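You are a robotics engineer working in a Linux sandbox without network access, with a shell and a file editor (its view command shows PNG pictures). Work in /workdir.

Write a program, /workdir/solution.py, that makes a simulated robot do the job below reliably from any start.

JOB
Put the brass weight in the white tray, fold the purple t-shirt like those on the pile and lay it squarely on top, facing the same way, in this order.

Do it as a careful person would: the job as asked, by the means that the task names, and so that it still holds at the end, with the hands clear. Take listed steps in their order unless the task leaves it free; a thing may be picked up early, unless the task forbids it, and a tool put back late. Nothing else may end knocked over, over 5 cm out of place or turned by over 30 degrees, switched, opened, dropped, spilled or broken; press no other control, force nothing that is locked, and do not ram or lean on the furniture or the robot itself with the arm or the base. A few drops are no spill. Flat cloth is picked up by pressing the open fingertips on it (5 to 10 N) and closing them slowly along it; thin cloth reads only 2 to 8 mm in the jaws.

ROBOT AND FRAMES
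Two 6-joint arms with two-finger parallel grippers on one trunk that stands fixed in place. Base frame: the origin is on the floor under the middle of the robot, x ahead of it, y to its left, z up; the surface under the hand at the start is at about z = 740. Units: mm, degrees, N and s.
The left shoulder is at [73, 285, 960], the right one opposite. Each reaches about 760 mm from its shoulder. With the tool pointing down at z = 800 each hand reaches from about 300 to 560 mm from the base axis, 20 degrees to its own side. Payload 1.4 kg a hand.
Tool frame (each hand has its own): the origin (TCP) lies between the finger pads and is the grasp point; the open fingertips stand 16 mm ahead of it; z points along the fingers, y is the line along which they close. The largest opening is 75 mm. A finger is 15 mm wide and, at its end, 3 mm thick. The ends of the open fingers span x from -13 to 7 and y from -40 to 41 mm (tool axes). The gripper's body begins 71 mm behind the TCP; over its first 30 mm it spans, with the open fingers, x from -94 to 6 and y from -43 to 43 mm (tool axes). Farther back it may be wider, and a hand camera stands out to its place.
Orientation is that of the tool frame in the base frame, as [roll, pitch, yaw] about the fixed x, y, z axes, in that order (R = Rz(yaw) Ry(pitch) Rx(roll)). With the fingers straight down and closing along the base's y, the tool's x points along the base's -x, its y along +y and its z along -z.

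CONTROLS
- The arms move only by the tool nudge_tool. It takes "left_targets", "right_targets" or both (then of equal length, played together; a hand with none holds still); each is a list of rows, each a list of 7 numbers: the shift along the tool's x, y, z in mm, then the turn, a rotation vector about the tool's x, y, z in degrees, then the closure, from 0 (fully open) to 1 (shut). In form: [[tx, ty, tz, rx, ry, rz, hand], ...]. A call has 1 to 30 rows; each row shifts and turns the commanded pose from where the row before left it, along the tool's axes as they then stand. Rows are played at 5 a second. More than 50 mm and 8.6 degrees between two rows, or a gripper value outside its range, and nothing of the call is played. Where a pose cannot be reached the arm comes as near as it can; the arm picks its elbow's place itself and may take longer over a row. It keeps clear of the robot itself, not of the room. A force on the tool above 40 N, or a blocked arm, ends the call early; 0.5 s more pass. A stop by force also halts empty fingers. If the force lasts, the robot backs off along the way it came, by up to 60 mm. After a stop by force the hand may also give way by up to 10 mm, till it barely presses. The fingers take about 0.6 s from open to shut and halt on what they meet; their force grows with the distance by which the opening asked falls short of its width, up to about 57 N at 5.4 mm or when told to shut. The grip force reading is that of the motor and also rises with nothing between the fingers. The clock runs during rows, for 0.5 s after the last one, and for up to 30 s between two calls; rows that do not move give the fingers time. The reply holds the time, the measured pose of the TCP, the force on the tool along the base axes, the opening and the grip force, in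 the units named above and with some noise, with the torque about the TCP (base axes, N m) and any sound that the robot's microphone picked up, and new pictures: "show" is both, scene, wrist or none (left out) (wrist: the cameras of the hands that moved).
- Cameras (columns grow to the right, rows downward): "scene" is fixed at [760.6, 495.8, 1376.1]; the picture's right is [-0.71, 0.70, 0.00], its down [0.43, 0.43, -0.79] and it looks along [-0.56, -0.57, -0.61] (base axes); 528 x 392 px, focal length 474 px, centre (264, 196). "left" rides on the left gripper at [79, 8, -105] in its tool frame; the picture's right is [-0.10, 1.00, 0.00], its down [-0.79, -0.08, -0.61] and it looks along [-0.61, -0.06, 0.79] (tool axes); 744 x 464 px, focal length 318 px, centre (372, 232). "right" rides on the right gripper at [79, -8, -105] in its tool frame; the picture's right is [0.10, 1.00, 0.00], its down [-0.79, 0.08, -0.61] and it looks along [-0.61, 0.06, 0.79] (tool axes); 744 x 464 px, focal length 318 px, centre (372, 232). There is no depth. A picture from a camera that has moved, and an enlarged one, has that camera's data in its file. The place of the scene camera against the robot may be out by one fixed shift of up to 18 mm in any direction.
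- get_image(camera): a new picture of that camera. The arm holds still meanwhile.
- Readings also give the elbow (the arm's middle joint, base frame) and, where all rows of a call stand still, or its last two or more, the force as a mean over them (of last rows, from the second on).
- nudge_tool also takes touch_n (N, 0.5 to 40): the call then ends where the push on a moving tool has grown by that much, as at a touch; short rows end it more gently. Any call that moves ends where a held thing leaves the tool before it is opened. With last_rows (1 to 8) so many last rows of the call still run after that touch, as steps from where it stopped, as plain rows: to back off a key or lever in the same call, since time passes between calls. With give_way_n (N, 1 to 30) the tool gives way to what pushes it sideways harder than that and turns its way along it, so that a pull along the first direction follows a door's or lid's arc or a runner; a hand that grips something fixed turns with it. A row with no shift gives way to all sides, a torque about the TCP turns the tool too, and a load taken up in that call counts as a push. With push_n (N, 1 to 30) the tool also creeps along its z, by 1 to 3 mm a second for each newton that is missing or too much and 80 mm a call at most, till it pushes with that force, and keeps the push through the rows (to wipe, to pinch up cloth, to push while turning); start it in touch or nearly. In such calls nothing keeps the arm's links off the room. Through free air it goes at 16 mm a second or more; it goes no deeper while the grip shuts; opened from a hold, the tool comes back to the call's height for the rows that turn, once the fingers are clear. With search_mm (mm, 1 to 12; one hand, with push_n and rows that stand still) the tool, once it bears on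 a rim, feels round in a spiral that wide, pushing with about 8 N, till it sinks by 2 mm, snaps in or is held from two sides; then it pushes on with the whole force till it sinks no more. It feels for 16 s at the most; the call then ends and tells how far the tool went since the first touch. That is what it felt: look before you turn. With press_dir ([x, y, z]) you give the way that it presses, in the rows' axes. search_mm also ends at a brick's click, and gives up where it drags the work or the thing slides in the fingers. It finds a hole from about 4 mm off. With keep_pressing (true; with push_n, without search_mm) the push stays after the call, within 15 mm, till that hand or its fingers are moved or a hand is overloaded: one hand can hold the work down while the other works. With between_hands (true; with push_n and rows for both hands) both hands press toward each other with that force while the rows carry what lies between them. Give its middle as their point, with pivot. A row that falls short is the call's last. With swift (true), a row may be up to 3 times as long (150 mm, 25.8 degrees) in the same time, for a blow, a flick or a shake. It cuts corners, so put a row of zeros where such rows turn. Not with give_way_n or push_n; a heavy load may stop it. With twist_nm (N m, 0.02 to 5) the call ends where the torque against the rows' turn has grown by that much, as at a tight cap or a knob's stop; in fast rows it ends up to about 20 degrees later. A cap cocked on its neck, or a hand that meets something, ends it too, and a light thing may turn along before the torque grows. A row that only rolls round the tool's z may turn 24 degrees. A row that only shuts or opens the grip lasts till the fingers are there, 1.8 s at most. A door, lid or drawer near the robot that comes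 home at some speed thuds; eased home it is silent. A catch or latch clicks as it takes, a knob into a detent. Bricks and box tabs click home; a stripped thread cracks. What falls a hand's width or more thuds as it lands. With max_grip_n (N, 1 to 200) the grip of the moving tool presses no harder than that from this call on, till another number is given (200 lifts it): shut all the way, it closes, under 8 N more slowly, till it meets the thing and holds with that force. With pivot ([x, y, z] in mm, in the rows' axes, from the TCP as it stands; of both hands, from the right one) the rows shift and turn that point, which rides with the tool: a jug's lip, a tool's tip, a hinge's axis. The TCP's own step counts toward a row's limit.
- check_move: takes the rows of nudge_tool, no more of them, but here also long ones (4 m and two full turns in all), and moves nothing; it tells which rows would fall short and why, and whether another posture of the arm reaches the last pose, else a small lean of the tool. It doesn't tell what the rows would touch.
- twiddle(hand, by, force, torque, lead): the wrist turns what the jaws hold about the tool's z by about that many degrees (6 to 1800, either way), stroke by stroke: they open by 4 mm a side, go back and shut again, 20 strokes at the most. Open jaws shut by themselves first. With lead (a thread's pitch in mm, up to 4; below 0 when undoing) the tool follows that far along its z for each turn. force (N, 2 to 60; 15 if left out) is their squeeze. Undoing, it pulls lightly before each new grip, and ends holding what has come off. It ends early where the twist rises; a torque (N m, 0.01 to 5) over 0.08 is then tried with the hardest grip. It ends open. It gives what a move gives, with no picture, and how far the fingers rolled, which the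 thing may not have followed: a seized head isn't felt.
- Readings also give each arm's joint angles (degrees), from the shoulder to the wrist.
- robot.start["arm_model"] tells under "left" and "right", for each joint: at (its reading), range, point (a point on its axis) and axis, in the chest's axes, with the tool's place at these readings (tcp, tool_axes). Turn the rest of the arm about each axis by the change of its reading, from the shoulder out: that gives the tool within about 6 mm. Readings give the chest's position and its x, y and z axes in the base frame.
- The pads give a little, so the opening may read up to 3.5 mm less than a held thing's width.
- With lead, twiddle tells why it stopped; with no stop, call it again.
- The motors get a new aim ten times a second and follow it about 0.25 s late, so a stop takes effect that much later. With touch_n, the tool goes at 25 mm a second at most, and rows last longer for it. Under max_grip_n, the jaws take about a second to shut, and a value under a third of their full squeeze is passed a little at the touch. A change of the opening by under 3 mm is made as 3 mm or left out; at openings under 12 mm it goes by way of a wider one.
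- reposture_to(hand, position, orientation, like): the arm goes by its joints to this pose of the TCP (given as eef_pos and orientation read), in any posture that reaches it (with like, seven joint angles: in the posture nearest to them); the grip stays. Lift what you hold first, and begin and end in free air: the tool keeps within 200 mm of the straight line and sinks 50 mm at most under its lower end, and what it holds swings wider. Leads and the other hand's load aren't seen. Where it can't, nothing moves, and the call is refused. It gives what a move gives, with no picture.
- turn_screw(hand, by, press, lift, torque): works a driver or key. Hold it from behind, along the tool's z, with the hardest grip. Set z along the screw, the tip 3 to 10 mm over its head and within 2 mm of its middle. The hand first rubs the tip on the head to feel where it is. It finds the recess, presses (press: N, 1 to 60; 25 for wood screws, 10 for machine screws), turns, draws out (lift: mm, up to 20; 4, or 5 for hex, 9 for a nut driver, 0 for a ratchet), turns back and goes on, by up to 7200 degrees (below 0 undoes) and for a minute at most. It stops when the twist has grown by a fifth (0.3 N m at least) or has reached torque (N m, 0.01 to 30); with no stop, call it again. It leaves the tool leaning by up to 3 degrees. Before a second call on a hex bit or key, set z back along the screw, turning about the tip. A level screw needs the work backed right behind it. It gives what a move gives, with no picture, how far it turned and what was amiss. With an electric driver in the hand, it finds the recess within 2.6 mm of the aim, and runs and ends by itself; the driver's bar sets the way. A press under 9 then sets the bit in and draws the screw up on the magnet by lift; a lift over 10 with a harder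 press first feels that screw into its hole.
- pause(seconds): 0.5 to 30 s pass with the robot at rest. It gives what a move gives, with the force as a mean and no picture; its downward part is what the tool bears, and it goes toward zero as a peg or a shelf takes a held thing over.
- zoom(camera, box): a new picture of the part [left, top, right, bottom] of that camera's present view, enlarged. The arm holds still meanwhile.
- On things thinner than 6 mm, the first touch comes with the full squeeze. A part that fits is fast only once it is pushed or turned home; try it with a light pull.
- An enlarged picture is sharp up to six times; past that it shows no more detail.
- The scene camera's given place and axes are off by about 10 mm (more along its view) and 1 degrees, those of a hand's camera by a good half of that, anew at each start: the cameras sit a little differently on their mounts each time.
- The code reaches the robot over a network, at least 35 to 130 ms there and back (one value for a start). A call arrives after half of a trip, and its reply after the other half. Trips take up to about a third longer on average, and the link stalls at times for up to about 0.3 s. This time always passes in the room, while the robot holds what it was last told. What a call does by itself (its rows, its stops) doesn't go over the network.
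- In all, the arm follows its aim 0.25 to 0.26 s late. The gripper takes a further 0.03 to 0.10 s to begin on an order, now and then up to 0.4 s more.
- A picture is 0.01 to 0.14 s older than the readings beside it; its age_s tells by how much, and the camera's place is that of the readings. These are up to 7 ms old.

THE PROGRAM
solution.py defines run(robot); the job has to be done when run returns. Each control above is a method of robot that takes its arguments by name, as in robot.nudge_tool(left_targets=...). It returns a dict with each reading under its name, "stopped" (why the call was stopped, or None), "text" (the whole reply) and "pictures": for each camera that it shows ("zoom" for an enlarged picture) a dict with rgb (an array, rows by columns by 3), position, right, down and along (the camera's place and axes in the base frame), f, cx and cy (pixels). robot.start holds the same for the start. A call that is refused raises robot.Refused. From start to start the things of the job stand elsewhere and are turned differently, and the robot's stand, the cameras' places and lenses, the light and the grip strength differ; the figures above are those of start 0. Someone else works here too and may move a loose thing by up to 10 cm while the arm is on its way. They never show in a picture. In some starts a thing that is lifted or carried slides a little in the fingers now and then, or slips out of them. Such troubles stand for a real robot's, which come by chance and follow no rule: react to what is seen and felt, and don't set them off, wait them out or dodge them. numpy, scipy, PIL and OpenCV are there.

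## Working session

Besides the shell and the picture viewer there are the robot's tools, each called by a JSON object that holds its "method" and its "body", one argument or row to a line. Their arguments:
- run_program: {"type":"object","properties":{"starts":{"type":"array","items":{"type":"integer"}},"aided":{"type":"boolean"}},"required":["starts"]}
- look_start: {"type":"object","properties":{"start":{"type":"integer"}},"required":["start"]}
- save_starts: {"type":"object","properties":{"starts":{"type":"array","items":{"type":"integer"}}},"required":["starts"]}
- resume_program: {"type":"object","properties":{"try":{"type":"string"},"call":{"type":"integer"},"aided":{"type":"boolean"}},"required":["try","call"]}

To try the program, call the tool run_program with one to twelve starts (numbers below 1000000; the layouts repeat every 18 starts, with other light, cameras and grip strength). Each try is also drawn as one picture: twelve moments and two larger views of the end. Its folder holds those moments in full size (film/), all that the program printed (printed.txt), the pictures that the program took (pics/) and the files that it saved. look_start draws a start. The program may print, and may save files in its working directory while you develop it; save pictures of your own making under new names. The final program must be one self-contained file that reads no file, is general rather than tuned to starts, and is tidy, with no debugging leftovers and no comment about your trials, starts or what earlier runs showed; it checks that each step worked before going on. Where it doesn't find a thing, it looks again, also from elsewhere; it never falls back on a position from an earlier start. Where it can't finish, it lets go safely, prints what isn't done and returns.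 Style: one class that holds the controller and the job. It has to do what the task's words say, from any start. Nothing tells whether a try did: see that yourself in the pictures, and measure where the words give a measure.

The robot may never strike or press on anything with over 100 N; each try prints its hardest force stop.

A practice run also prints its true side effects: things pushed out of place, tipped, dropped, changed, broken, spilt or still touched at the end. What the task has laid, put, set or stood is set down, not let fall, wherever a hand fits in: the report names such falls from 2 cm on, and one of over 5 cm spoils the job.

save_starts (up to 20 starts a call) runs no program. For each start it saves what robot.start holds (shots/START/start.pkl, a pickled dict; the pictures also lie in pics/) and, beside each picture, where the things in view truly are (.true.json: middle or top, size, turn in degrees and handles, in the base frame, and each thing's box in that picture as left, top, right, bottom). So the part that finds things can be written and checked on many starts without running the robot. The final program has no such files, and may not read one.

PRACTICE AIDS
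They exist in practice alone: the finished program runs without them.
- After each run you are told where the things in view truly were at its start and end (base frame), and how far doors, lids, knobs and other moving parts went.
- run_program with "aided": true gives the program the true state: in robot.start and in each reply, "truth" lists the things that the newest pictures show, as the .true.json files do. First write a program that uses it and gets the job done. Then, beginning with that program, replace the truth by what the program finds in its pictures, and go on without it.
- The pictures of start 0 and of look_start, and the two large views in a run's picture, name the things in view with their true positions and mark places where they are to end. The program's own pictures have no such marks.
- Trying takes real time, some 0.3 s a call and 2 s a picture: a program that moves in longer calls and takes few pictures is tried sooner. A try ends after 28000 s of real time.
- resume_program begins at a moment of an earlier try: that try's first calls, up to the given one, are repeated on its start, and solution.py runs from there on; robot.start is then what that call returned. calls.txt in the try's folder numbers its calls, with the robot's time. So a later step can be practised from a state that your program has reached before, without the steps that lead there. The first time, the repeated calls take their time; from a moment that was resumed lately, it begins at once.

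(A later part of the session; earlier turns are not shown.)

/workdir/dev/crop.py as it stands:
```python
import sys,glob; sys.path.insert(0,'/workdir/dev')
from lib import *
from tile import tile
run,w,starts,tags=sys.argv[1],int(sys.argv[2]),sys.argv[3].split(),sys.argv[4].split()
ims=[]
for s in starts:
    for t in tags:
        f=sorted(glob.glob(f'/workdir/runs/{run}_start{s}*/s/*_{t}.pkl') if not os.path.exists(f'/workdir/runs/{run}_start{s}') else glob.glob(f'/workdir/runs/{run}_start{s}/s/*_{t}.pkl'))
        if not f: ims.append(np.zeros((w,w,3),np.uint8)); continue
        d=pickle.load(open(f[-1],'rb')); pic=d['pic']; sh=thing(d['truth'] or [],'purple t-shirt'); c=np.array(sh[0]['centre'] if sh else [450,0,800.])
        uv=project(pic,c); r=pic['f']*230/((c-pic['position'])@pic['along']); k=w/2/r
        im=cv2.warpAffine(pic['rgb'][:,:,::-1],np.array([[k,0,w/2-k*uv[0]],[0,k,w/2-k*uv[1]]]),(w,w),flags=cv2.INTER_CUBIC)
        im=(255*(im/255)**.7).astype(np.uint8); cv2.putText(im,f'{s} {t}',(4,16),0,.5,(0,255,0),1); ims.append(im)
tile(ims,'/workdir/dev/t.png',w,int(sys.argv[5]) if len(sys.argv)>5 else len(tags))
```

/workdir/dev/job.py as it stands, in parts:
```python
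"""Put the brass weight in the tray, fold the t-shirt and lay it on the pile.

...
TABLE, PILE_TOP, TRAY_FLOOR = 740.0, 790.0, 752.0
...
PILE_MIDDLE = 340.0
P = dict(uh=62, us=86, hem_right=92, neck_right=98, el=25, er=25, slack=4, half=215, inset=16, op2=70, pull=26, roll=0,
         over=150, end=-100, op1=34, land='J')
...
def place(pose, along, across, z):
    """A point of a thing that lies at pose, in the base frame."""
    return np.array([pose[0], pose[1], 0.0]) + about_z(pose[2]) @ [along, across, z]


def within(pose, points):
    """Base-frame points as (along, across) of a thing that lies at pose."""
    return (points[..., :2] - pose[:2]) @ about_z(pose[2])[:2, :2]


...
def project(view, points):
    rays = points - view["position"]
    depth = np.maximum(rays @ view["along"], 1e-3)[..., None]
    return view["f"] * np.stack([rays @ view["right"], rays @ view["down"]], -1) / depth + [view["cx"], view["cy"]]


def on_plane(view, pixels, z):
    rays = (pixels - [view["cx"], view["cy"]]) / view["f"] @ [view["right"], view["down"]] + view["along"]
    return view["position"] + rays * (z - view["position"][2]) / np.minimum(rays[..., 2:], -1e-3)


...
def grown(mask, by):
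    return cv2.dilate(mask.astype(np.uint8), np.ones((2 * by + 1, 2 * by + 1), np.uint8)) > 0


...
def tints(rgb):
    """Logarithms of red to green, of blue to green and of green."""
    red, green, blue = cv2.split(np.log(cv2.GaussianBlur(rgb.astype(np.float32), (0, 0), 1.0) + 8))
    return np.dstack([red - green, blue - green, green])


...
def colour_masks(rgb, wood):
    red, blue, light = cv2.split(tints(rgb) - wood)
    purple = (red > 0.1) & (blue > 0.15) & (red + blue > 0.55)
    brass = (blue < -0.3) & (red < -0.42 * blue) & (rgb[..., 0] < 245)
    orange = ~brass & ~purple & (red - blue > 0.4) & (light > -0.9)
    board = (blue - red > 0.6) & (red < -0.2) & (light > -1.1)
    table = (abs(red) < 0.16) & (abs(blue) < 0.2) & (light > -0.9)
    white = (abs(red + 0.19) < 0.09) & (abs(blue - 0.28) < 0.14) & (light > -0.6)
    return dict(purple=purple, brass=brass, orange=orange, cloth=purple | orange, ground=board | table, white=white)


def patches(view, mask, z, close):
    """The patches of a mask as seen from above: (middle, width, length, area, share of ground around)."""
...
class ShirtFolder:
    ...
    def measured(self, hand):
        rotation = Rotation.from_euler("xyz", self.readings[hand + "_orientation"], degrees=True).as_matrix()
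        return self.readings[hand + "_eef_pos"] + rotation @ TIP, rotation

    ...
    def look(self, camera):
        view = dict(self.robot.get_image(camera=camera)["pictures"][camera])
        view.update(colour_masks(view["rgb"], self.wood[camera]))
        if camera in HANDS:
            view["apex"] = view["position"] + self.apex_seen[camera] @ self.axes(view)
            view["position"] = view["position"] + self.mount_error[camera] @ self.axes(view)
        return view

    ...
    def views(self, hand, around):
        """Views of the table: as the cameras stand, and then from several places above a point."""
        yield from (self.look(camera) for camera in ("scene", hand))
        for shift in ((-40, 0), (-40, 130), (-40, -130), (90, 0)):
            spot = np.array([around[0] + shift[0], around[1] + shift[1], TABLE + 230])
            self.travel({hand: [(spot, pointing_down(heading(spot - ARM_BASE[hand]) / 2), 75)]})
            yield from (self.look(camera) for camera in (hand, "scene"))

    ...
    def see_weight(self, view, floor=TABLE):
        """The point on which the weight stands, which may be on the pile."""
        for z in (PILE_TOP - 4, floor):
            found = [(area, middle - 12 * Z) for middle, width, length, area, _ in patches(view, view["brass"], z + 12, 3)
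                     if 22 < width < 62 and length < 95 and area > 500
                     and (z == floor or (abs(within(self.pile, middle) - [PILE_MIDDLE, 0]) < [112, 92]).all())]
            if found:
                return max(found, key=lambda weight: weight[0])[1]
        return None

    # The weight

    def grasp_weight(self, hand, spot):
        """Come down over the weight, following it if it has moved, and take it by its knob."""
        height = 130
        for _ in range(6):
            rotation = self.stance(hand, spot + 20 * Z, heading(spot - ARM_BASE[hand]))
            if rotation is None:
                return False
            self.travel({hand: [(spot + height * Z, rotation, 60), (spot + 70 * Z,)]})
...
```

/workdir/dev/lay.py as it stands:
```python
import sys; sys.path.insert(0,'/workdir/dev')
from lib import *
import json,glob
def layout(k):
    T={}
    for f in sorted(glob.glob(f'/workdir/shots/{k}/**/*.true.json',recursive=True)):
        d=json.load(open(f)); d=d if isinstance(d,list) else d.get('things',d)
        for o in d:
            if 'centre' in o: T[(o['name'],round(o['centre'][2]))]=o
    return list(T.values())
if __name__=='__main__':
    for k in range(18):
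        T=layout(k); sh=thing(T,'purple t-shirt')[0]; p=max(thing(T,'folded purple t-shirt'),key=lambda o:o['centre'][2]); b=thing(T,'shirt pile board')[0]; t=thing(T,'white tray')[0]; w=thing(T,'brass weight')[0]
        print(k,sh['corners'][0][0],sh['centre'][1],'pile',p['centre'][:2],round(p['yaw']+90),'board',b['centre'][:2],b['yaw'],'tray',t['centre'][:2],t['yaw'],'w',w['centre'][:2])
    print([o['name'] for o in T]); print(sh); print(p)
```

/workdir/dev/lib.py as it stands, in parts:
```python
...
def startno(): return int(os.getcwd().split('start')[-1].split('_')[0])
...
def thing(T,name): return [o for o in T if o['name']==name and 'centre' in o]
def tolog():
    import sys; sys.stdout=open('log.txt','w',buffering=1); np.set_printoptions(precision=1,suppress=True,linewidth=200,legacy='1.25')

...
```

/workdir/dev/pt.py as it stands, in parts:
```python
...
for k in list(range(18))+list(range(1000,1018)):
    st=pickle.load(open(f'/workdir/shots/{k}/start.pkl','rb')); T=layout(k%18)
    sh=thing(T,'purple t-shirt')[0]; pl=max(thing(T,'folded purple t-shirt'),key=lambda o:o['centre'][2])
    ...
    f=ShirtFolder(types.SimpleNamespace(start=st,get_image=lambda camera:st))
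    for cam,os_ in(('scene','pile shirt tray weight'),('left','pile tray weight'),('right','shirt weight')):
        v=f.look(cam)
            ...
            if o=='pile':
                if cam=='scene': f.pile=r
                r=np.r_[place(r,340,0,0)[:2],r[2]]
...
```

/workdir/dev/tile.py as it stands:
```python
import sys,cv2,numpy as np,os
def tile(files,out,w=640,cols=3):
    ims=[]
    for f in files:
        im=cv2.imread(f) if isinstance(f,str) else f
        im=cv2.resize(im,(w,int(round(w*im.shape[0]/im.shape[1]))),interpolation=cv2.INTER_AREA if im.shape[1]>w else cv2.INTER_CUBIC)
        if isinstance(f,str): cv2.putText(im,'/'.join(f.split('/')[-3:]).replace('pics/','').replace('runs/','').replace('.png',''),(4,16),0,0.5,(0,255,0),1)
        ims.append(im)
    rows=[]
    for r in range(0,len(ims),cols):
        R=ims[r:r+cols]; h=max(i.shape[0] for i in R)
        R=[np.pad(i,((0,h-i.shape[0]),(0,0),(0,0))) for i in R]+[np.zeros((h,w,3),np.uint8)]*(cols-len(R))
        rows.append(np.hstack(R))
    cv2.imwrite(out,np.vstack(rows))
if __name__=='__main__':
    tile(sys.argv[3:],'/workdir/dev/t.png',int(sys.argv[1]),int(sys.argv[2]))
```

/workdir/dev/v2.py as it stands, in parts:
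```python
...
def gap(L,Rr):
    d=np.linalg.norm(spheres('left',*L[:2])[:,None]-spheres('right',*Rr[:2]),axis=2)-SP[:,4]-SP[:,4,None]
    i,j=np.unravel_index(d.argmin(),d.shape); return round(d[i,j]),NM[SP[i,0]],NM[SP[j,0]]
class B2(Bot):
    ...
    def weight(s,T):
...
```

View /workdir/dev/t.png

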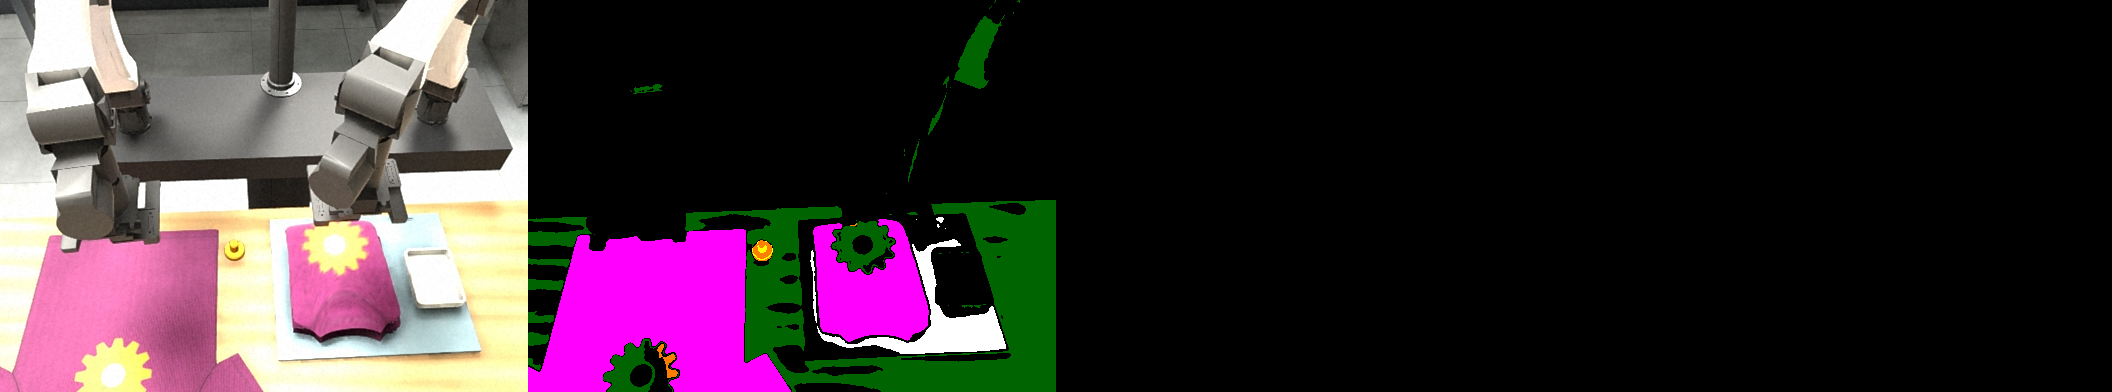

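```bash
cd /workdir; cat > dev/t3.py <<'E'
import sys,time; sys.path.insert(0,'/workdir/dev')
from lay import layout,thing,pickle
from job import *
import types
from tile import tile
np.set_printoptions(precision=2,suppress=True,linewidth=200)
G=[];W=[]
for k in list(range(18))+list(range(1000,1018)):
    st=pickle.load(open(f'/workdir/shots/{k}/start.pkl','rb')); T=layout(k%18)
    f=ShirtFolder(types.SimpleNamespace(start=st,get_image=lambda camera:st))
    pl=max(thing(T,'folded purple t-shirt'),key=lambda o:o['centre'][2])
    g=place([*pl['centre'][:2],pl['yaw']+90],-60,0,786); w=np.array(thing(T,'brass weight')[0]['centre'])
    for cam in('left','scene'):
        v=f.look(cam)
        im=v['rgb'][:,:,::-1].copy(); m=im*0
        for n,c in dict(purple=(255,0,255),orange=(0,128,255),brass=(0,255,255),ground=(0,100,0),white=(255,255,255)).items(): m[v[n]]=c
        for L,c,R in((G,g,70),(W,w,35)):
            uv=project(v,c); r=v['f']*R/((c-v['position'])@v['along']); s=120; kk=s/2/r
            if not(0<uv[0]<im.shape[1] and 0<uv[1]<im.shape[0]): continue
            M=np.array([[kk,0,s/2-kk*uv[0]],[0,kk,s/2-kk*uv[1]]])
            a=cv2.warpAffine(im,M,(s,s)); b=cv2.warpAffine(m,M,(s,s),flags=0)
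            ar=(b==(0,255,255)).all(-1).sum()*(2*R/s)**2
            cv2.putText(a,f'{k}{cam[0]} {ar:.0f}',(2,12),0,.4,(0,255,0),1)
            L.append((ar,np.vstack([a,b])))
G.sort(key=lambda x:-x[0]); W.sort(key=lambda x:x[0])
tile([x[1] for x in G[:14]+W[:14]],'dev/t.png',120,14)
E
python dev/t3.py
```

```text
(no output)
```

View /workdir/dev/t.png

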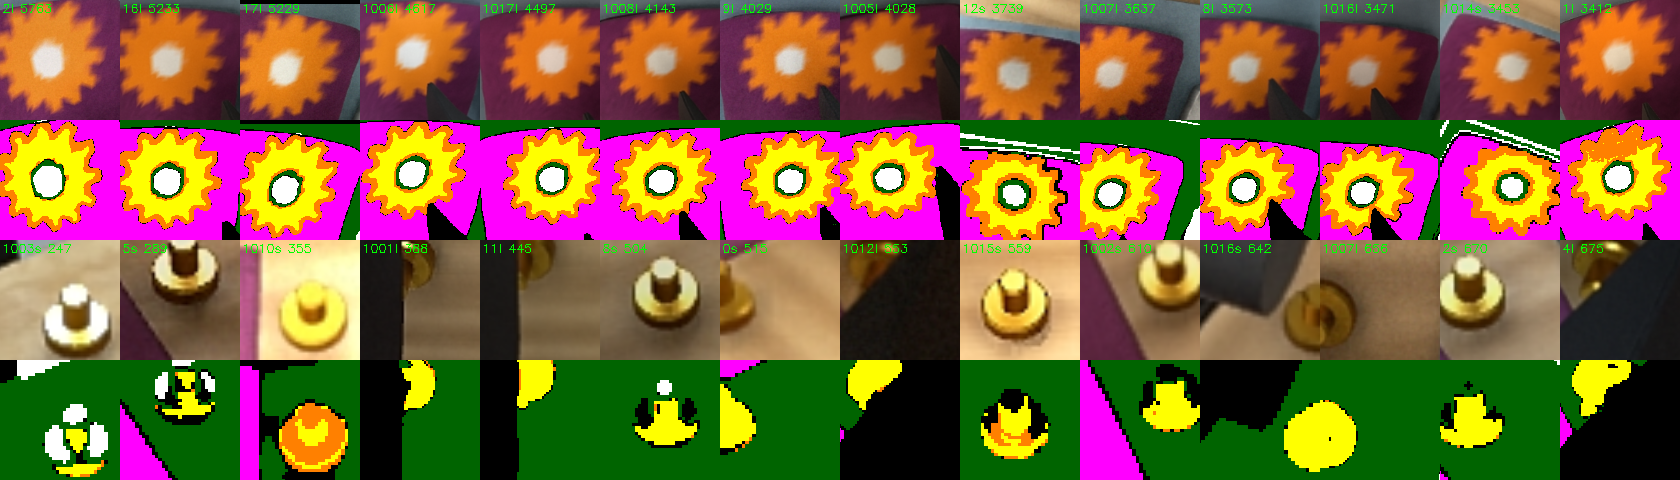

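```bash
cd /workdir; cat > dev/t4.py <<'E'
import sys,time; sys.path.insert(0,'/workdir/dev')
from lay import layout,thing,pickle
from job import *
import types
from tile import tile
ims={c:np.zeros((500,500,3),np.float32) for c in('left','scene')}
for k in list(range(18))+list(range(1000,1018)):
    st=pickle.load(open(f'/workdir/shots/{k}/start.pkl','rb')); T=layout(k%18)
    f=ShirtFolder(types.SimpleNamespace(start=st,get_image=lambda camera:st))
    pl=max(thing(T,'folded purple t-shirt'),key=lambda o:o['centre'][2])
    g=place([*pl['centre'][:2],pl['yaw']+90],-60,0,786); w=np.array(thing(T,'brass weight')[0]['centre'])
    for cam in('left','right','scene'):
        v=f.look(cam); t=tints(v['rgb'])-f.wood[cam]; m=~grown(~(v['brass']|v['orange']),1)
        yy,xx=np.mgrid[:m.shape[0],:m.shape[1]]
        for ch,c,R in((2,g,60),(1,w,35)):
            uv=project(v,c); r=v['f']*R/((c-v['position'])@v['along'])
            p=t[m&(np.hypot(xx-uv[0],yy-uv[1])<r)]
            if len(p): np.add.at(ims['scene' if cam=='scene' else 'left'][...,ch],(np.clip((-p[:,1]*250).astype(int)+50,0,499),np.clip((p[:,0]*400).astype(int)+100,0,499)),1/len(p))
out=[]
for c,im in ims.items():
    im=np.clip(np.sqrt(cv2.GaussianBlur(im,(0,0),2))*4000,0,255).astype(np.uint8)
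    im[::50,:,0]=255; im[:,20::40,0]=255; im[:,100]=200; im[50]=200; out.append(im)
tile(out,'dev/t.png',500,2)
E
python dev/t4.py
```

```text
(no output)
```

View /workdir/dev/t.png

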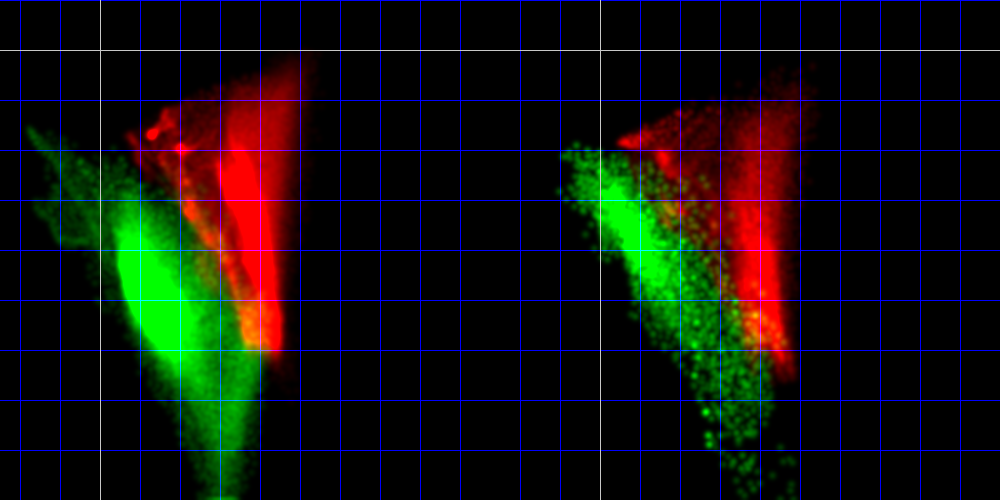

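```bash
cd /workdir; python - <<'E'
import re
s=open('dev/job.py').read()
s=s.replace("brass = (blue < -0.3) & (red < -0.42 * blue) & (rgb[..., 0] < 245)","brass = (blue < -0.3) & (red + 0.35 * blue < -0.09)")
old=s[s.index("        for z in (PILE_TOP - 4, floor):"):s.index("    # The weight\n")]
new='''        found = [(area, middle) for middle, width, length, area, _ in patches(view, view["brass"], floor + 12, 3)
                 if 22 < width < 65 and length < 95 and area > 500]
        if not found:
            return None
        middle = max(found, key=lambda weight: weight[0])[1]
        raised = on_plane(view, project(view, middle), PILE_TOP + 8)
        return (raised if (abs(within(self.pile, raised) - [PILE_MIDDLE, 0]) < [108, 88]).all() else middle) - 12 * Z

'''
s=s.replace(old,new)
s=s.replace('yield from (self.look(camera) for camera in ("scene", hand))','yield from map(self.look, (hand, "scene"))').replace('yield from (self.look(camera) for camera in (hand, "scene"))','yield from map(self.look, (hand, "scene"))')
open('dev/job.py','w').write(s)
s=open('dev/pt.py').read()
s=s.replace("(('scene','pile shirt tray weight'),('left','pile tray weight'),","(('left','pile tray weight'),('scene','pile shirt tray weight'),").replace("if cam=='scene': f.pile=r","if f.pile is None: f.pile=r")
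open('dev/pt.py','w').write(s)
E
python dev/pt.py
```

```text
1010 scene weight [ 223.6 -152.2  -17. ]
22.763843206
left pile [  1.9   1.8  -0.6   0.8   2.2 -14.3  83.9 208.9  21.9] [ 7.   8.7  2.2  1.8  1.9  8.1 26.  36.7  1.9] [-14.6 -19.1  -5.1  -2.9  -0.3 -28.5  39.  117.   17. ] [ 19.8  17.5   2.7   4.8   6.9   4.7 154.  295.   26.3]
left tray [ 1.4 -0.7  3. ] [13.  17.1  0. ] [-19.8 -41.6   3. ] [37.4 33.3  3. ]
left weight [ -1.7  -5.8 -17. ] [ 7.7 17.5  0. ] [-14. -39. -17.] [ 15.   29.5 -17. ]
scene pile [  1.7   5.5   0.7   0.2   0.   -2.7  64.6 138.9  25.2] [14.9 13.4  1.   0.5  0.1  7.2 11.4 42.7  1.8] [-34.  -22.   -1.   -0.1  -0.1 -25.1  43.   71.   17.3] [ 39.5  35.7   2.7   2.4   0.2  18.8  90.  221.   27.2]
scene shirt [ -2.3  -2.1  -0.1  -0.1   0.7   3.2 180.3 137.3  12.7] [14.6 10.9  0.5  0.3  0.7  9.  21.9 64.   2.8] [-38.3 -27.3  -1.5  -0.9  -0.4 -21.9 143.    0.    7.1] [ 31.9  20.8   1.    0.5   2.4  23.9 224.  248.   17.5]
scene tray [-0.2  4.9  3. ] [14.3 14.1  0. ] [-26.6 -19.4   3. ] [40.2 39.1  3. ]
scene weight [  6.9  -6.8 -17. ] [40.5 29.1  0. ] [ -27.8 -152.2  -17. ] [223.6  21.  -17. ]
right shirt [  2.    3.7   0.   -0.4   0.   -4.6 206.5 149.9  12.3] [ 7.9  6.9  2.6  1.9  1.7  5.6 23.3 45.4  0.8] [-11.6 -12.2  -4.6  -4.9  -2.6 -17.2 159.   51.   10.7] [ 16.6  18.3   6.3   2.9   3.7  10.4 242.  230.   14.6]
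right weight [  0.8   3.6 -17. ] [12.2 13.3  0. ] [-25. -20. -17.] [ 23.8  36.  -17. ]
none left tray [   3    4   11 1012]
none left weight [   4   11 1001 1012]
none scene weight [   5    8 1003]
none scene pile [1010]
none scene tray [1010]
```

```bash
cd /workdir; python - <<'E'
s=open('dev/job.py').read()
s=s.replace('''    return dict(purple=purple, brass=brass, orange=orange, cloth=purple | orange, ground=board | table, white=white)
''','''    masks = dict(purple=purple, brass=brass, orange=orange, cloth=purple | orange, ground=board | table, white=white)
    overexposed = wood[2] > 5.45  # such a camera's colours tell nothing
    return {name: mask & (not overexposed) for name, mask in masks.items()}
''')
open('dev/job.py','w').write(s)
E
cat > dev/wrap.py <<'E'
import sys,os,pickle,traceback; sys.path.insert(0,'/workdir/dev')
import job
from job import *
from lib import startno,tolog,thing
import v2
class Dev(ShirtFolder):
    n=0; truth=None; marks=None
    def save(s,cam,tag,r):
        s.n+=1; os.makedirs('s',exist_ok=True); pic=r['pictures'][cam]; s.truth=r.get('truth')
        pickle.dump(dict(cam=cam,tag=tag,pic=pic,truth=s.truth,aim=dict(s.aim),wood=s.wood,mount=s.mount_error,apex=s.apex_seen,pile=s.pile,state={k:v for k,v in s.readings.items() if k.startswith(('left_','right_','time'))}),open(f's/{s.n:03d}_{cam}_{tag}.pkl','wb'))
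        cv2.imwrite(f's/{s.n:03d}_{cam}_{tag}.png',pic['rgb'][:,:,::-1])
    def who(s):
        return [f.name for f in traceback.extract_stack() if f.filename.endswith('job.py') and f.name not in('move','travel','play','look','find','views','<dictcomp>','<genexpr>','set_opening')][-1]
    def look(s,cam):
        rb=s.robot; me=s
        class R:
            def get_image(_,camera):
                r=rb.get_image(camera=camera); me.save(camera,me.who(),r); print('  look',me.n,camera); return r
        s.robot=R()
        try: return super().look(cam)
        finally: s.robot=rb
    def mark(s,tag):
        if s.marks is not None and tag not in s.marks: return True
        s.save('scene',tag,s.robot.get_image(camera='scene')); sh=thing(s.truth or [],'purple t-shirt')
        print('LOOK',tag,sh and {k:(np.array(v).astype(int).tolist() if k!='lies_open' else v) for k,v in sh[0].items() if k not in('name','box')})
        return True
    def note(s,*a): print('NOTE',*a)
    def play(s,steps,**kw):
        g=min(v2.gap(*[st.get(h,s.aim[h]) for h in HANDS]) for st in steps[::-2])
        e=super().play(steps,**kw); r=s.readings
        print(f"{s.who():12s} t={r['time']:.0f} n={len(steps)} gap={g[0] if g[0]>25 else g}",*[f"| {h[0]} {s.measured(h)[0].round().astype(int)} d={(s.measured(h)[0]-steps[-1][h][0]).round().astype(int)} tilt={np.degrees(np.arccos(-s.measured(h)[1][2,2])):.0f} F={np.round(r[h+'_contact_force']).astype(int)} w={r[h+'_gripper_width']} g={r[h+'_grip_force']:.0f}" for h in steps[0]])
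        if e: print('ENDED',e,[l for l in r['text'].split('\n') if 'reach' in l])
        if 'thud' in r['text']: print('SOUND thud')
        return e
def runner(V=None,marks=None,job_=None):
    def run(robot):
        tolog(); v=(V or {}).get(startno(),{}); print(v); job.P.update(v)
        try:
            d=Dev(robot); d.marks=marks; (job_ or Dev.work)(d)
        except Exception: print('EXC',traceback.format_exc()[-900:])
    return run
E
cat > solution.py <<'E'
import sys; sys.path.insert(0,'/workdir/dev')
from wrap import runner
run=runner()
E
```

```text
(no output)
```

{"method": "run_program", "body": {
  "starts": [13,0],
  "aided": true
}}

```text
start 13: the program ran to its end; ended at 120 s after 85 calls; force stops 0; side effects: none; picture: runs/015_start13/film.png
truly, at the start (base frame, mm): brass weight middle [324.0, -23.0, 757.0], turned 72.0 degrees; white tray top [469.0, 348.0, 752.0], turned 84.0 degrees; purple t-shirt middle [529.0, -255.0, 742.0], its own corners (two of the hem, then the upper outer ends) [[298.0, -88.0, 742.0], [298.0, -421.0, 742.0], [644.0, -507.0, 743.0], [644.0, -3.0, 743.0]], the middle of its top edge [732.0, -255.0, 742.0], 100% lying open; folded purple t-shirt middle [445.0, 177.0, 779.0], turned -95.0 degrees; folded purple t-shirt middle [455.0, 175.0, 758.0], turned -98.0 degrees; shirt pile board middle [448.0, 231.0, 744.0], turned -96.0 degrees; white tray middle [469.0, 348.0, 759.0], turned -96.0 degrees
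truly, at the end (base frame, mm): brass weight middle [477.0, 347.0, 769.0], turned 98.0 degrees; white tray top [469.0, 348.0, 752.0], turned 84.0 degrees; purple t-shirt middle [430.0, 188.0, 805.0], its own corners (two of the hem, then the upper outer ends) [[521.0, 203.0, 798.0], [501.0, 144.0, 802.0], [482.0, 181.0, 804.0], [506.0, 146.0, 811.0]], the middle of its top edge [541.0, 197.0, 791.0], 28% lying open; folded purple t-shirt middle [445.0, 177.0, 779.0], turned -95.0 degrees; folded purple t-shirt middle [455.0, 175.0, 758.0], turned -98.0 degrees; shirt pile board middle [448.0, 231.0, 744.0], turned -96.0 degrees; white tray middle [469.0, 348.0, 759.0], turned -96.0 degrees

start 0: the program ran to its end; ended at 60 s after 46 calls; force stops 0; side effects: demo tee is still touched; picture: runs/015_start0/film.png
truly, at the start (base frame, mm): brass weight middle [332.0, -154.0, 757.0], turned 71.0 degrees; white tray top [392.0, 241.0, 752.0], turned 90.0 degrees; purple t-shirt middle [479.0, -355.0, 742.0], its own corners (two of the hem, then the upper outer ends) [[248.0, -188.0, 742.0], [248.0, -521.0, 742.0], [594.0, -607.0, 743.0], [594.0, -103.0, 743.0]], the middle of its top edge [682.0, -355.0, 742.0], 100% lying open; folded purple t-shirt middle [388.0, 68.0, 779.0], turned -88.0 degrees; folded purple t-shirt middle [398.0, 73.0, 758.0], turned -91.0 degrees; shirt pile board middle [384.0, 123.0, 744.0], turned -90.0 degrees; white tray middle [392.0, 241.0, 759.0], turned -90.0 degrees
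truly, at the end (base frame, mm): brass weight middle [389.0, 237.0, 769.0], turned 117.0 degrees; white tray top [392.0, 241.0, 752.0], turned 90.0 degrees; purple t-shirt middle [512.0, -192.0, 751.0], its own corners (two of the hem, then the upper outer ends) [[309.0, -209.0, 743.0], [340.0, -213.0, 741.0], [650.0, -96.0, 752.0], [642.0, -213.0, 748.0]], the middle of its top edge [685.0, -148.0, 743.0], 36% lying open; folded purple t-shirt middle [388.0, 68.0, 779.0], turned -88.0 degrees; folded purple t-shirt middle [398.0, 73.0, 758.0], turned -91.0 degrees; shirt pile board middle [384.0, 123.0, 744.0], turned -90.0 degrees; white tray middle [392.0, 241.0, 759.0], turned -90.0 degrees
```

```bash
cd /workdir; cat runs/015_start13/log.txt | cut -c1-260
```

```text
{}
calibrate_cameras t=1 n=2 gap=239 | l [309 130 941] d=[0 0 0] tilt=1 F=[0 0 0] w=75.2 g=0 | r [ 382 -223  940] d=[0 0 0] tilt=1 F=[ 1 -1 -1] w=75.2 g=0
  look 1 left
  look 2 right
calibrate_cameras t=3 n=2 gap=239 | l [309 130 941] d=[0 0 0] tilt=1 F=[1 0 0] w=13.6 g=0 | r [ 382 -223  940] d=[0 0 0] tilt=1 F=[1 0 0] w=14.0 g=0
  look 3 left
  look 4 right
  look 5 left
park         t=5 n=6 gap=315 | r [ 326 -449  939] d=[-4  1 -1] tilt=1 F=[-6  3 -2] w=75.2 g=0
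  look 6 left
  look 7 left
grasp_weight t=8 n=9 gap=231 | l [342 -34 818] d=[ 3 -2  8] tilt=1 F=[ 1 -1  1] w=59.6 g=0
  look 8 left
grasp_weight t=9 n=2 gap=237 | l [325 -38 808] d=[ 2  1 -2] tilt=0 F=[ 2 -2  0] w=59.6 g=0
  look 9 left
grasp_weight t=11 n=4 gap=236 | l [323 -42 760] d=[ 4 -2  8] tilt=1 F=[-1  2  2] w=59.6 g=0
grasp_weight t=13 n=2 gap=236 | l [323 -42 759] d=[ 4 -2  7] tilt=1 F=[1 1 0] w=0.0 g=42
rise         t=15 n=5 gap=215 | l [318 -34 871] d=[-1  6 -9] tilt=1 F=[-2  4 -2] w=60.4 g=0
  look 10 left
  look 11 left
  look 12 scene
  look 13 left
grasp_weight t=17 n=3 gap=223 | l [321 -34 820] d=[ 5 -4 10] tilt=1 F=[ 0 -2  3] w=60.4 g=0
  look 14 left
grasp_weight t=18 n=5 gap=241 | l [311 -26 759] d=[ 2 -2  7] tilt=1 F=[ 1 -1  2] w=60.4 g=0
grasp_weight t=20 n=2 gap=241 | l [311 -26 758] d=[ 2 -2  6] tilt=1 F=[0 0 3] w=16.8 g=54
carry_weight t=23 n=13 gap=231 | l [464 342 845] d=[ 0 -1  0] tilt=1 F=[-9  0 -2] w=16.8 g=54
  look 15 left
set_weight_down t=24 n=2 gap=511 | l [477 349 801] d=[-2 -3 -1] tilt=0 F=[-5 -1  0] w=16.8 g=54
set_weight_down t=26 n=4 gap=511 | l [482 350 768] d=[ 4 -1  4] tilt=1 F=[-2 -1  2] w=16.8 g=54
set_weight_down t=27 n=2 gap=511 | l [481 351 767] d=[ 3 -1  3] tilt=1 F=[1 0 1] w=38.0 g=0
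rise         t=28 n=4 gap=511 | l [476 352 871] d=[-2  0 -9] tilt=1 F=[-4  0 -2] w=38.0 g=0
  look 16 left
  look 17 right
find_shirt   t=32 n=14 gap=188 | l [ 341 -123  851] d=[1 0 1] tilt=10 F=[-6  9 -3] w=14.0 g=0
  look 18 left
pinch        t=34 n=5 gap=146 | l [ 326 -214  777] d=[ 3 -2  9] tilt=25 F=[ 1 -3  2] w=34.0 g=0
press        t=36 n=7 gap=146 | l [ 327 -216  757] d=[ 6 -7 26] tilt=26 F=[-3  4  5] w=34.0 g=0
  look 19 left
NOTE gauge left [31.  68.2] (array([ 298.9, -286.8,    3.1,    3.3,    0.4,   -0. ]), 171, 53)
press        t=39 n=8 gap=141 | l [ 321 -223  757] d=[ 6 -7 26] tilt=26 F=[0 4 6] w=34.0 g=0
  look 20 left
NOTE gauge left [27.4 58.8] (array([ 295.5, -283.2,    2.6,    3.8,    0.5,   -0. ]), 169, 49)
pinch        t=46 n=6 gap=141 | l [ 324 -228  758] d=[  9 -12  27] tilt=28 F=[0 0 5] w=3.2 g=24
take_fold_line t=48 n=7 gap=145 | l [ 247 -150  823] d=[ 2  0 -7] tilt=49 F=[ 3 -5 -2] w=3.2 g=24 | r [ 447 -382  930] d=[-3 -2  0] tilt=10 F=[-7  1 -2] w=14.4 g=0
  look 21 right
take_fold_line t=51 n=8 gap=56 | r [ 611 -127  837] d=[4 0 7] tilt=24 F=[-10  -3  -1] w=14.4 g=0
  look 22 right
pinch        t=52 n=3 gap=58 | r [ 616 -152  777] d=[2 3 9] tilt=24 F=[-1  0  2] w=34.4 g=0
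press        t=54 n=7 gap=55 | r [ 616 -153  751] d=[ 5  4 20] tilt=24 F=[-2  0  4] w=34.4 g=0
  look 23 right
NOTE gauge right [414.7  87.3] (array([ 203.2, -253.3,    1.9,   -4.5,    4.1,   -0. ]), 273, 0)
pinch        t=58 n=6 gap=55 | r [ 619 -153  751] d=[ 9  4 20] tilt=25 F=[-2 -1  5] w=2.8 g=54
fold_sides   t=59 n=3 gap=50 | l [ 245 -146  849] d=[  0   4 -11] tilt=49 F=[ 0  0 -3] w=3.2 g=24 | r [ 606 -158  827] d=[ -5   0 -14] tilt=22 F=[ 2  0 -2] w=3.2 g=54
fold_sides   t=61 n=10 gap=68 | l [ 297  -76 1063] d=[ 10   0 -10] tilt=59 F=[ 1  0 -1] w=3.2 g=22 | r [ 667  -51 1099] d=[-4 -3 -8] tilt=67 F=[0 1 2] w=2.8 g=54
LOOK top {'centre': [501, -66, 970], 'corners': [[267, -60, 1023], [271, -101, 884], [711, -57, 969], [706, -52, 1079]], 'top_z': 1100, 'own_corners': [[280, -63, 953], [271, -97, 873], [614, -67, 767], [634, -35, 929]], 'lies_open': 0.18, 'neck': [693, -54, 1
fold_sides   t=64 n=10 gap=108 | l [ 293 -246  892] d=[5 6 1] tilt=71 F=[-2  5  2] w=3.2 g=23 | r [ 669 -259  923] d=[-2 -1 -2] tilt=44 F=[-9  1 -3] w=2.8 g=54
LOOK rev {'centre': [498, -234, 808], 'corners': [[271, -200, 753], [278, -262, 757], [705, -256, 901], [593, -88, 741]], 'top_z': 924, 'own_corners': [[278, -231, 776], [272, -212, 742], [593, -88, 741], [634, -230, 755]], 'lies_open': 0.31, 'neck': [693, -24
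fold_sides   t=67 n=12 gap=62 | l [293 -87 765] d=[  6 -11   9] tilt=39 F=[ 2 -2  0] w=3.2 g=22 | r [668 -51 762] d=[-2 -3  6] tilt=41 F=[-9 -5  2] w=2.8 g=54
fold_sides   t=68 n=1 gap=62 | l [291 -84 763] d=[ 4 -8  7] tilt=38 F=[ 1 -2  2] w=30.0 g=0 | r [671 -49 764] d=[ 0 -1  8] tilt=42 F=[-4 -2  1] w=30.0 g=0
fold_sides   t=69 n=2 gap=72 | l [291 -49 825] d=[ 4 -3 -1] tilt=36 F=[ 2 -4 -2] w=30.4 g=0 | r [668 -40 811] d=[ -3  -2 -15] tilt=43 F=[13  5 -1] w=30.0 g=0
measure_strip t=73 n=13 gap=104 | l [409 180 903] d=[-2 -1  3] tilt=1 F=[-3  0  0] w=74.4 g=0 | r [ 334 -211  982] d=[-1 -1  2] tilt=0 F=[-1 -2 -1] w=74.4 g=0
LOOK strip {'centre': [493, -138, 747], 'corners': [[266, -66, 745], [277, -243, 744], [686, -212, 749], [677, -41, 748]], 'top_z': 768, 'own_corners': [[266, -149, 742], [272, -208, 742], [590, -68, 741], [622, -202, 755]], 'lies_open': 0.49, 'neck': [687, -1
  look 27 left
NOTE pile [108.7 199.2  -3.4] [110.6 195.1  -2.6]
  look 28 right
NOTE strip right 1.8286277 (array([ 274.1, -145.7,    5.5,    0.3,    0.2,  -15.4]), 217, 192) [69, 60]
NOTE edges [ 85.   85.7 -88.6 -91.3]
pinch        t=77 n=14 gap=(25, 'ha', 'ha') | l [489 -61 780] d=[ 7 -1 12] tilt=23 F=[ 1 -2  2] w=69.6 g=0 | r [ 497 -204  776] d=[ 1 -1  8] tilt=32 F=[0 0 2] w=69.6 g=0
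press        t=79 n=7 gap=(25, 'ha', 'ha') | l [475 -53 751] d=[ 0  6 20] tilt=21 F=[ 1 -1  8] w=69.6 g=0 | r [ 498 -202  750] d=[ 4  0 19] tilt=32 F=[-2  0  7] w=69.6 g=0
  look 29 left
NOTE gauge True -14.520188816718786 -24.0 [229.5  96.5] (array([ 256. , -173.4,    6. ,   -1.5,    1. ,    1.5]), 243, 144)
  look 30 right
NOTE gauge False -25.592196986955685 12.5 [ 240.6 -101.3] (array([ 252. , -117. ,    3.7,   -4.1,    1.3,  -15. ]), 140, 282)
press        t=82 n=9 gap=(-6, 'ha', 'ha') | l [475 -99 756] d=[ 6 -3 25] tilt=24 F=[0 1 8] w=69.6 g=0 | r [ 483 -201  750] d=[ 5 -1 19] tilt=32 F=[-3 -1  6] w=69.6 g=0
  look 31 left
NOTE gauge True -8.336539836090338 30.0 [223.3  67.3] (array([ 257.2, -185. ,    4.7,    5.2,    1.8,  -12.9]), 258, 245)
  look 32 right
NOTE gauge False -8.440415246849227 13.5 [223.4 -99.9] (array([ 253.8, -117.4,    4. ,   -1.6,    1. ,  -12.3]), 273, 171)
press        t=84 n=8 gap=(-6, 'ha', 'ha') | l [465 -89 755] d=[ 3 -4 24] tilt=24 F=[ 4 -3 10] w=69.6 g=0 | r [ 477 -199  749] d=[ 5  0 18] tilt=32 F=[-2 -1  8] w=69.6 g=0
  look 33 left
NOTE gauge True -3.4378883381317564 27.0 [218.4  71.6] (array([ 254.6, -182. ,    5.8,    5.7,    1.8,  -12.9]), 224, 211)
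  look 34 right
NOTE gauge False -14.99458455267822 14.5 [ 230. -100.] (array([251.6, -90.6,  -2.3,  -1.5,   1.7, -11.8]), 143, 163)
press        t=87 n=8 gap=(0, 'ha', 'ha') | l [460 -81 755] d=[ 0 -7 24] tilt=24 F=[ 3 -3  8] w=69.6 g=0 | r [ 468 -198  749] d=[ 5  0 18] tilt=32 F=[-3 -1  8] w=69.6 g=0
  look 35 left
NOTE gauge True -5.686163793157476 26.5 [220.7  74.2] (array([ 250.7, -184.5,    7.8,    6.7,    2.4,  -16.2]), 246, 244)
  look 36 right
NOTE gauge False -13.948969594808318 8.0 [ 228.9 -111.9] (array([244.5, -76.9,  -2.7,  -1.4,   2.1, -12.1]), 141, 155)
pinch        t=103 n=12 gap=(11, 'ha', 'ha') | l [469 -86 756] d=[  9 -12  25] tilt=26 F=[-3  3  6] w=6.0 g=54 | r [ 473 -195  749] d=[10  3 18] tilt=33 F=[-1 -1  7] w=6.4 g=54
lay_on_pile  t=106 n=11 gap=(12, 'ha', 'ha') | l [ 464  -83 1026] d=[ -1  -9 -10] tilt=39 F=[ 2 -4  1] w=6.0 g=54 | r [ 475 -202 1030] d=[-2  6 -6] tilt=35 F=[-1  3 -3] w=6.4 g=54
LOOK h2 {'centre': [477, -144, 942], 'corners': [[457, -50, 1019], [461, -216, 1001], [526, -230, 856], [526, -84, 842]], 'top_z': 1054, 'own_corners': [[445, -151, 836], [492, -184, 851], [453, -150, 878], [510, -205, 893]], 'lies_open': 0.1, 'neck': [509, -1
lay_on_pile  t=109 n=12 gap=48 | l [ 596  229 1008] d=[ -5 -10   3] tilt=35 F=[-4 -1 -2] w=6.0 g=54 | r [ 592  110 1005] d=[-3  5  0] tilt=60 F=[-7 -4 -3] w=6.0 g=55
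LOOK over {'centre': [600, 170, 922], 'corners': [[559, 234, 820], [588, 90, 998], [644, 87, 831], [657, 227, 828]], 'top_z': 1026, 'own_corners': [[566, 183, 815], [608, 147, 827], [571, 172, 862], [634, 122, 858]], 'lies_open': 0.1, 'neck': [629, 169, 816]}
lay_on_pile  t=113 n=15 gap=(18, 'ha', 'ha') | l [359 247 817] d=[ 7 -4  1] tilt=24 F=[5 0 0] w=6.0 g=54 | r [352 126 817] d=[6 9 1] tilt=34 F=[6 6 0] w=6.0 g=54
lay_on_pile  t=114 n=1 gap=(18, 'ha', 'ha') | l [356 248 817] d=[ 5 -3  1] tilt=24 F=[3 0 0] w=30.0 g=0 | r [352 127 817] d=[ 7 11  1] tilt=34 F=[1 0 0] w=30.0 g=0
lay_on_pile  t=115 n=3 gap=40 | l [328 289 903] d=[-3 -2 -3] tilt=23 F=[-1 -2 -3] w=30.0 g=0 | r [326  78 900] d=[ 1  1 -6] tilt=32 F=[ 1  2 -2] w=30.0 g=0
check_pile   t=119 n=18 gap=124 | l [396 184 981] d=[-2  3  1] tilt=4 F=[-7  2 -4] w=74.8 g=0 | r [ 331 -347  941] d=[1 3 1] tilt=0 F=[-5  0 -2] w=75.2 g=0
LOOK end {'centre': [430, 188, 805], 'corners': [[334, 267, 810], [329, 109, 806], [542, 108, 804], [531, 292, 791]], 'top_z': 827, 'own_corners': [[521, 203, 798], [501, 144, 802], [482, 181, 804], [506, 146, 811]], 'lies_open': 0.28, 'neck': [541, 197, 791]}
  look 40 left
```

```bash
cd /workdir; tail -32 runs/015_start0/log.txt | cut -c1-300; python dev/crop.py 015 300 "13 0" "top rev strip h2 over end"
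```

```text
NOTE gauge left [ 29.5 -83.5] (array([ 249.3, -220.6,   -1.1,    9.6,    0.5,    0. ]), 114, 0)
pinch        t=32 n=6 gap=95 | l [ 277 -307  752] d=[  5 -10  21] tilt=41 F=[-2  3  3] w=2.5 g=57
take_fold_line t=35 n=8 gap=94 | l [ 245 -149  823] d=[ 0  1 -7] tilt=49 F=[ 2 -4 -2] w=2.5 g=57 | r [ 445 -383  931] d=[-5 -3  1] tilt=9 F=[-4  0 -2] w=14.2 g=0
  look 15 right
take_fold_line t=37 n=6 gap=92 | r [ 543 -212  833] d=[1 0 3] tilt=6 F=[-9 -2 -2] w=14.2 g=0
  look 16 right
pinch        t=38 n=4 gap=107 | r [ 587 -259  776] d=[2 3 8] tilt=14 F=[4 1 2] w=34.2 g=0
press        t=40 n=7 gap=105 | r [ 587 -261  748] d=[ 4  4 17] tilt=14 F=[2 1 6] w=34.0 g=0
  look 17 right
NOTE gauge right [417.6  92.2] (array([ 157.5, -260. ,  -12.5,    3.1,    6. ,    0.1]), 275, 0)
press        t=43 n=8 gap=109 | r [ 576 -266  747] d=[-1  3 16] tilt=13 F=[4 1 7] w=34.0 g=0
  look 18 right
NOTE gauge right [409.2  86. ] (array([ 155.7, -259.2,  -12.7,    3.1,    2.4,    0.3]), 400, 0)
pinch        t=50 n=6 gap=109 | r [ 579 -266  747] d=[ 2  3 16] tilt=13 F=[-4  1  5] w=3.2 g=26
fold_sides   t=52 n=3 gap=104 | l [ 243 -145  848] d=[ -2   5 -12] tilt=49 F=[ 1  0 -3] w=2.5 g=57 | r [ 574 -267  830] d=[ -3   2 -11] tilt=12 F=[ 0  0 -3] w=3.2 g=26
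fold_sides   t=54 n=11 gap=57 | l [ 316 -218  942] d=[27  5 12] tilt=61 F=[2 4 0] w=2.5 g=57 | r [ 649  -64 1078] d=[-17 -10 -28] tilt=60 F=[-5 -3 -2] w=3.2 g=26
LOOK top {'centre': [515, -134, 914], 'corners': [[284, -203, 931], [295, -236, 918], [698, -42, 958], [698, -42, 958]], 'top_z': 1086, 'own_corners': [[316, -199, 855], [341, -235, 747], [661, -91, 745], [643, -68, 906]], 'lies_open': 0.15, 'neck': [678, -59, 1005]}
fold_sides   t=57 n=10 gap=92 | l [ 309 -259  768] d=[19 -3 20] tilt=74 F=[1 2 4] w=2.5 g=57 | r [ 656 -261  920] d=[-9  1 -4] tilt=42 F=[-8  1 -3] w=3.2 g=26
LOOK rev {'centre': [517, -233, 783], 'corners': [[277, -243, 760], [312, -297, 742], [712, -230, 752], [658, -96, 751]], 'top_z': 930, 'own_corners': [[308, -236, 743], [338, -234, 741], [658, -96, 751], [650, -227, 755]], 'lies_open': 0.36, 'neck': [691, -249, 851]}
fold_sides   t=60 n=12 gap=(-32, 'j4', 'fo') | l [ 308 -234  758] d=[ 18 -11   2] tilt=46 F=[ 2 -2  0] w=2.5 g=57 | r [649 -99 782] d=[-17 -45  26] tilt=34 F=[2 2 0] w=3.2 g=26
ENDED stopped in row 12 (left hand): the arm was blocked (arm near the other arm); the commanded pose is now the measured one []
EXC Traceback (most recent call last):
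  File "/workdir/dev/wrap.py", line 39, in run
    d=Dev(robot); d.marks=marks; (job_ or Dev.work)(d)
                                 ~~~~~~~~~~~~~~~~~~^^^
  File "/workdir/dev/job.py", line 783, in work
    strip, shape = self.measure_strip(self.fold_sides())
                                      ~~~~~~~~~~~~~~~^^
  File "/workdir/dev/job.py", line 684, in fold_sides
    raise RuntimeError("the shirt slipped while its sides were folded")
RuntimeError: the shirt slipped while its sides were folded
```

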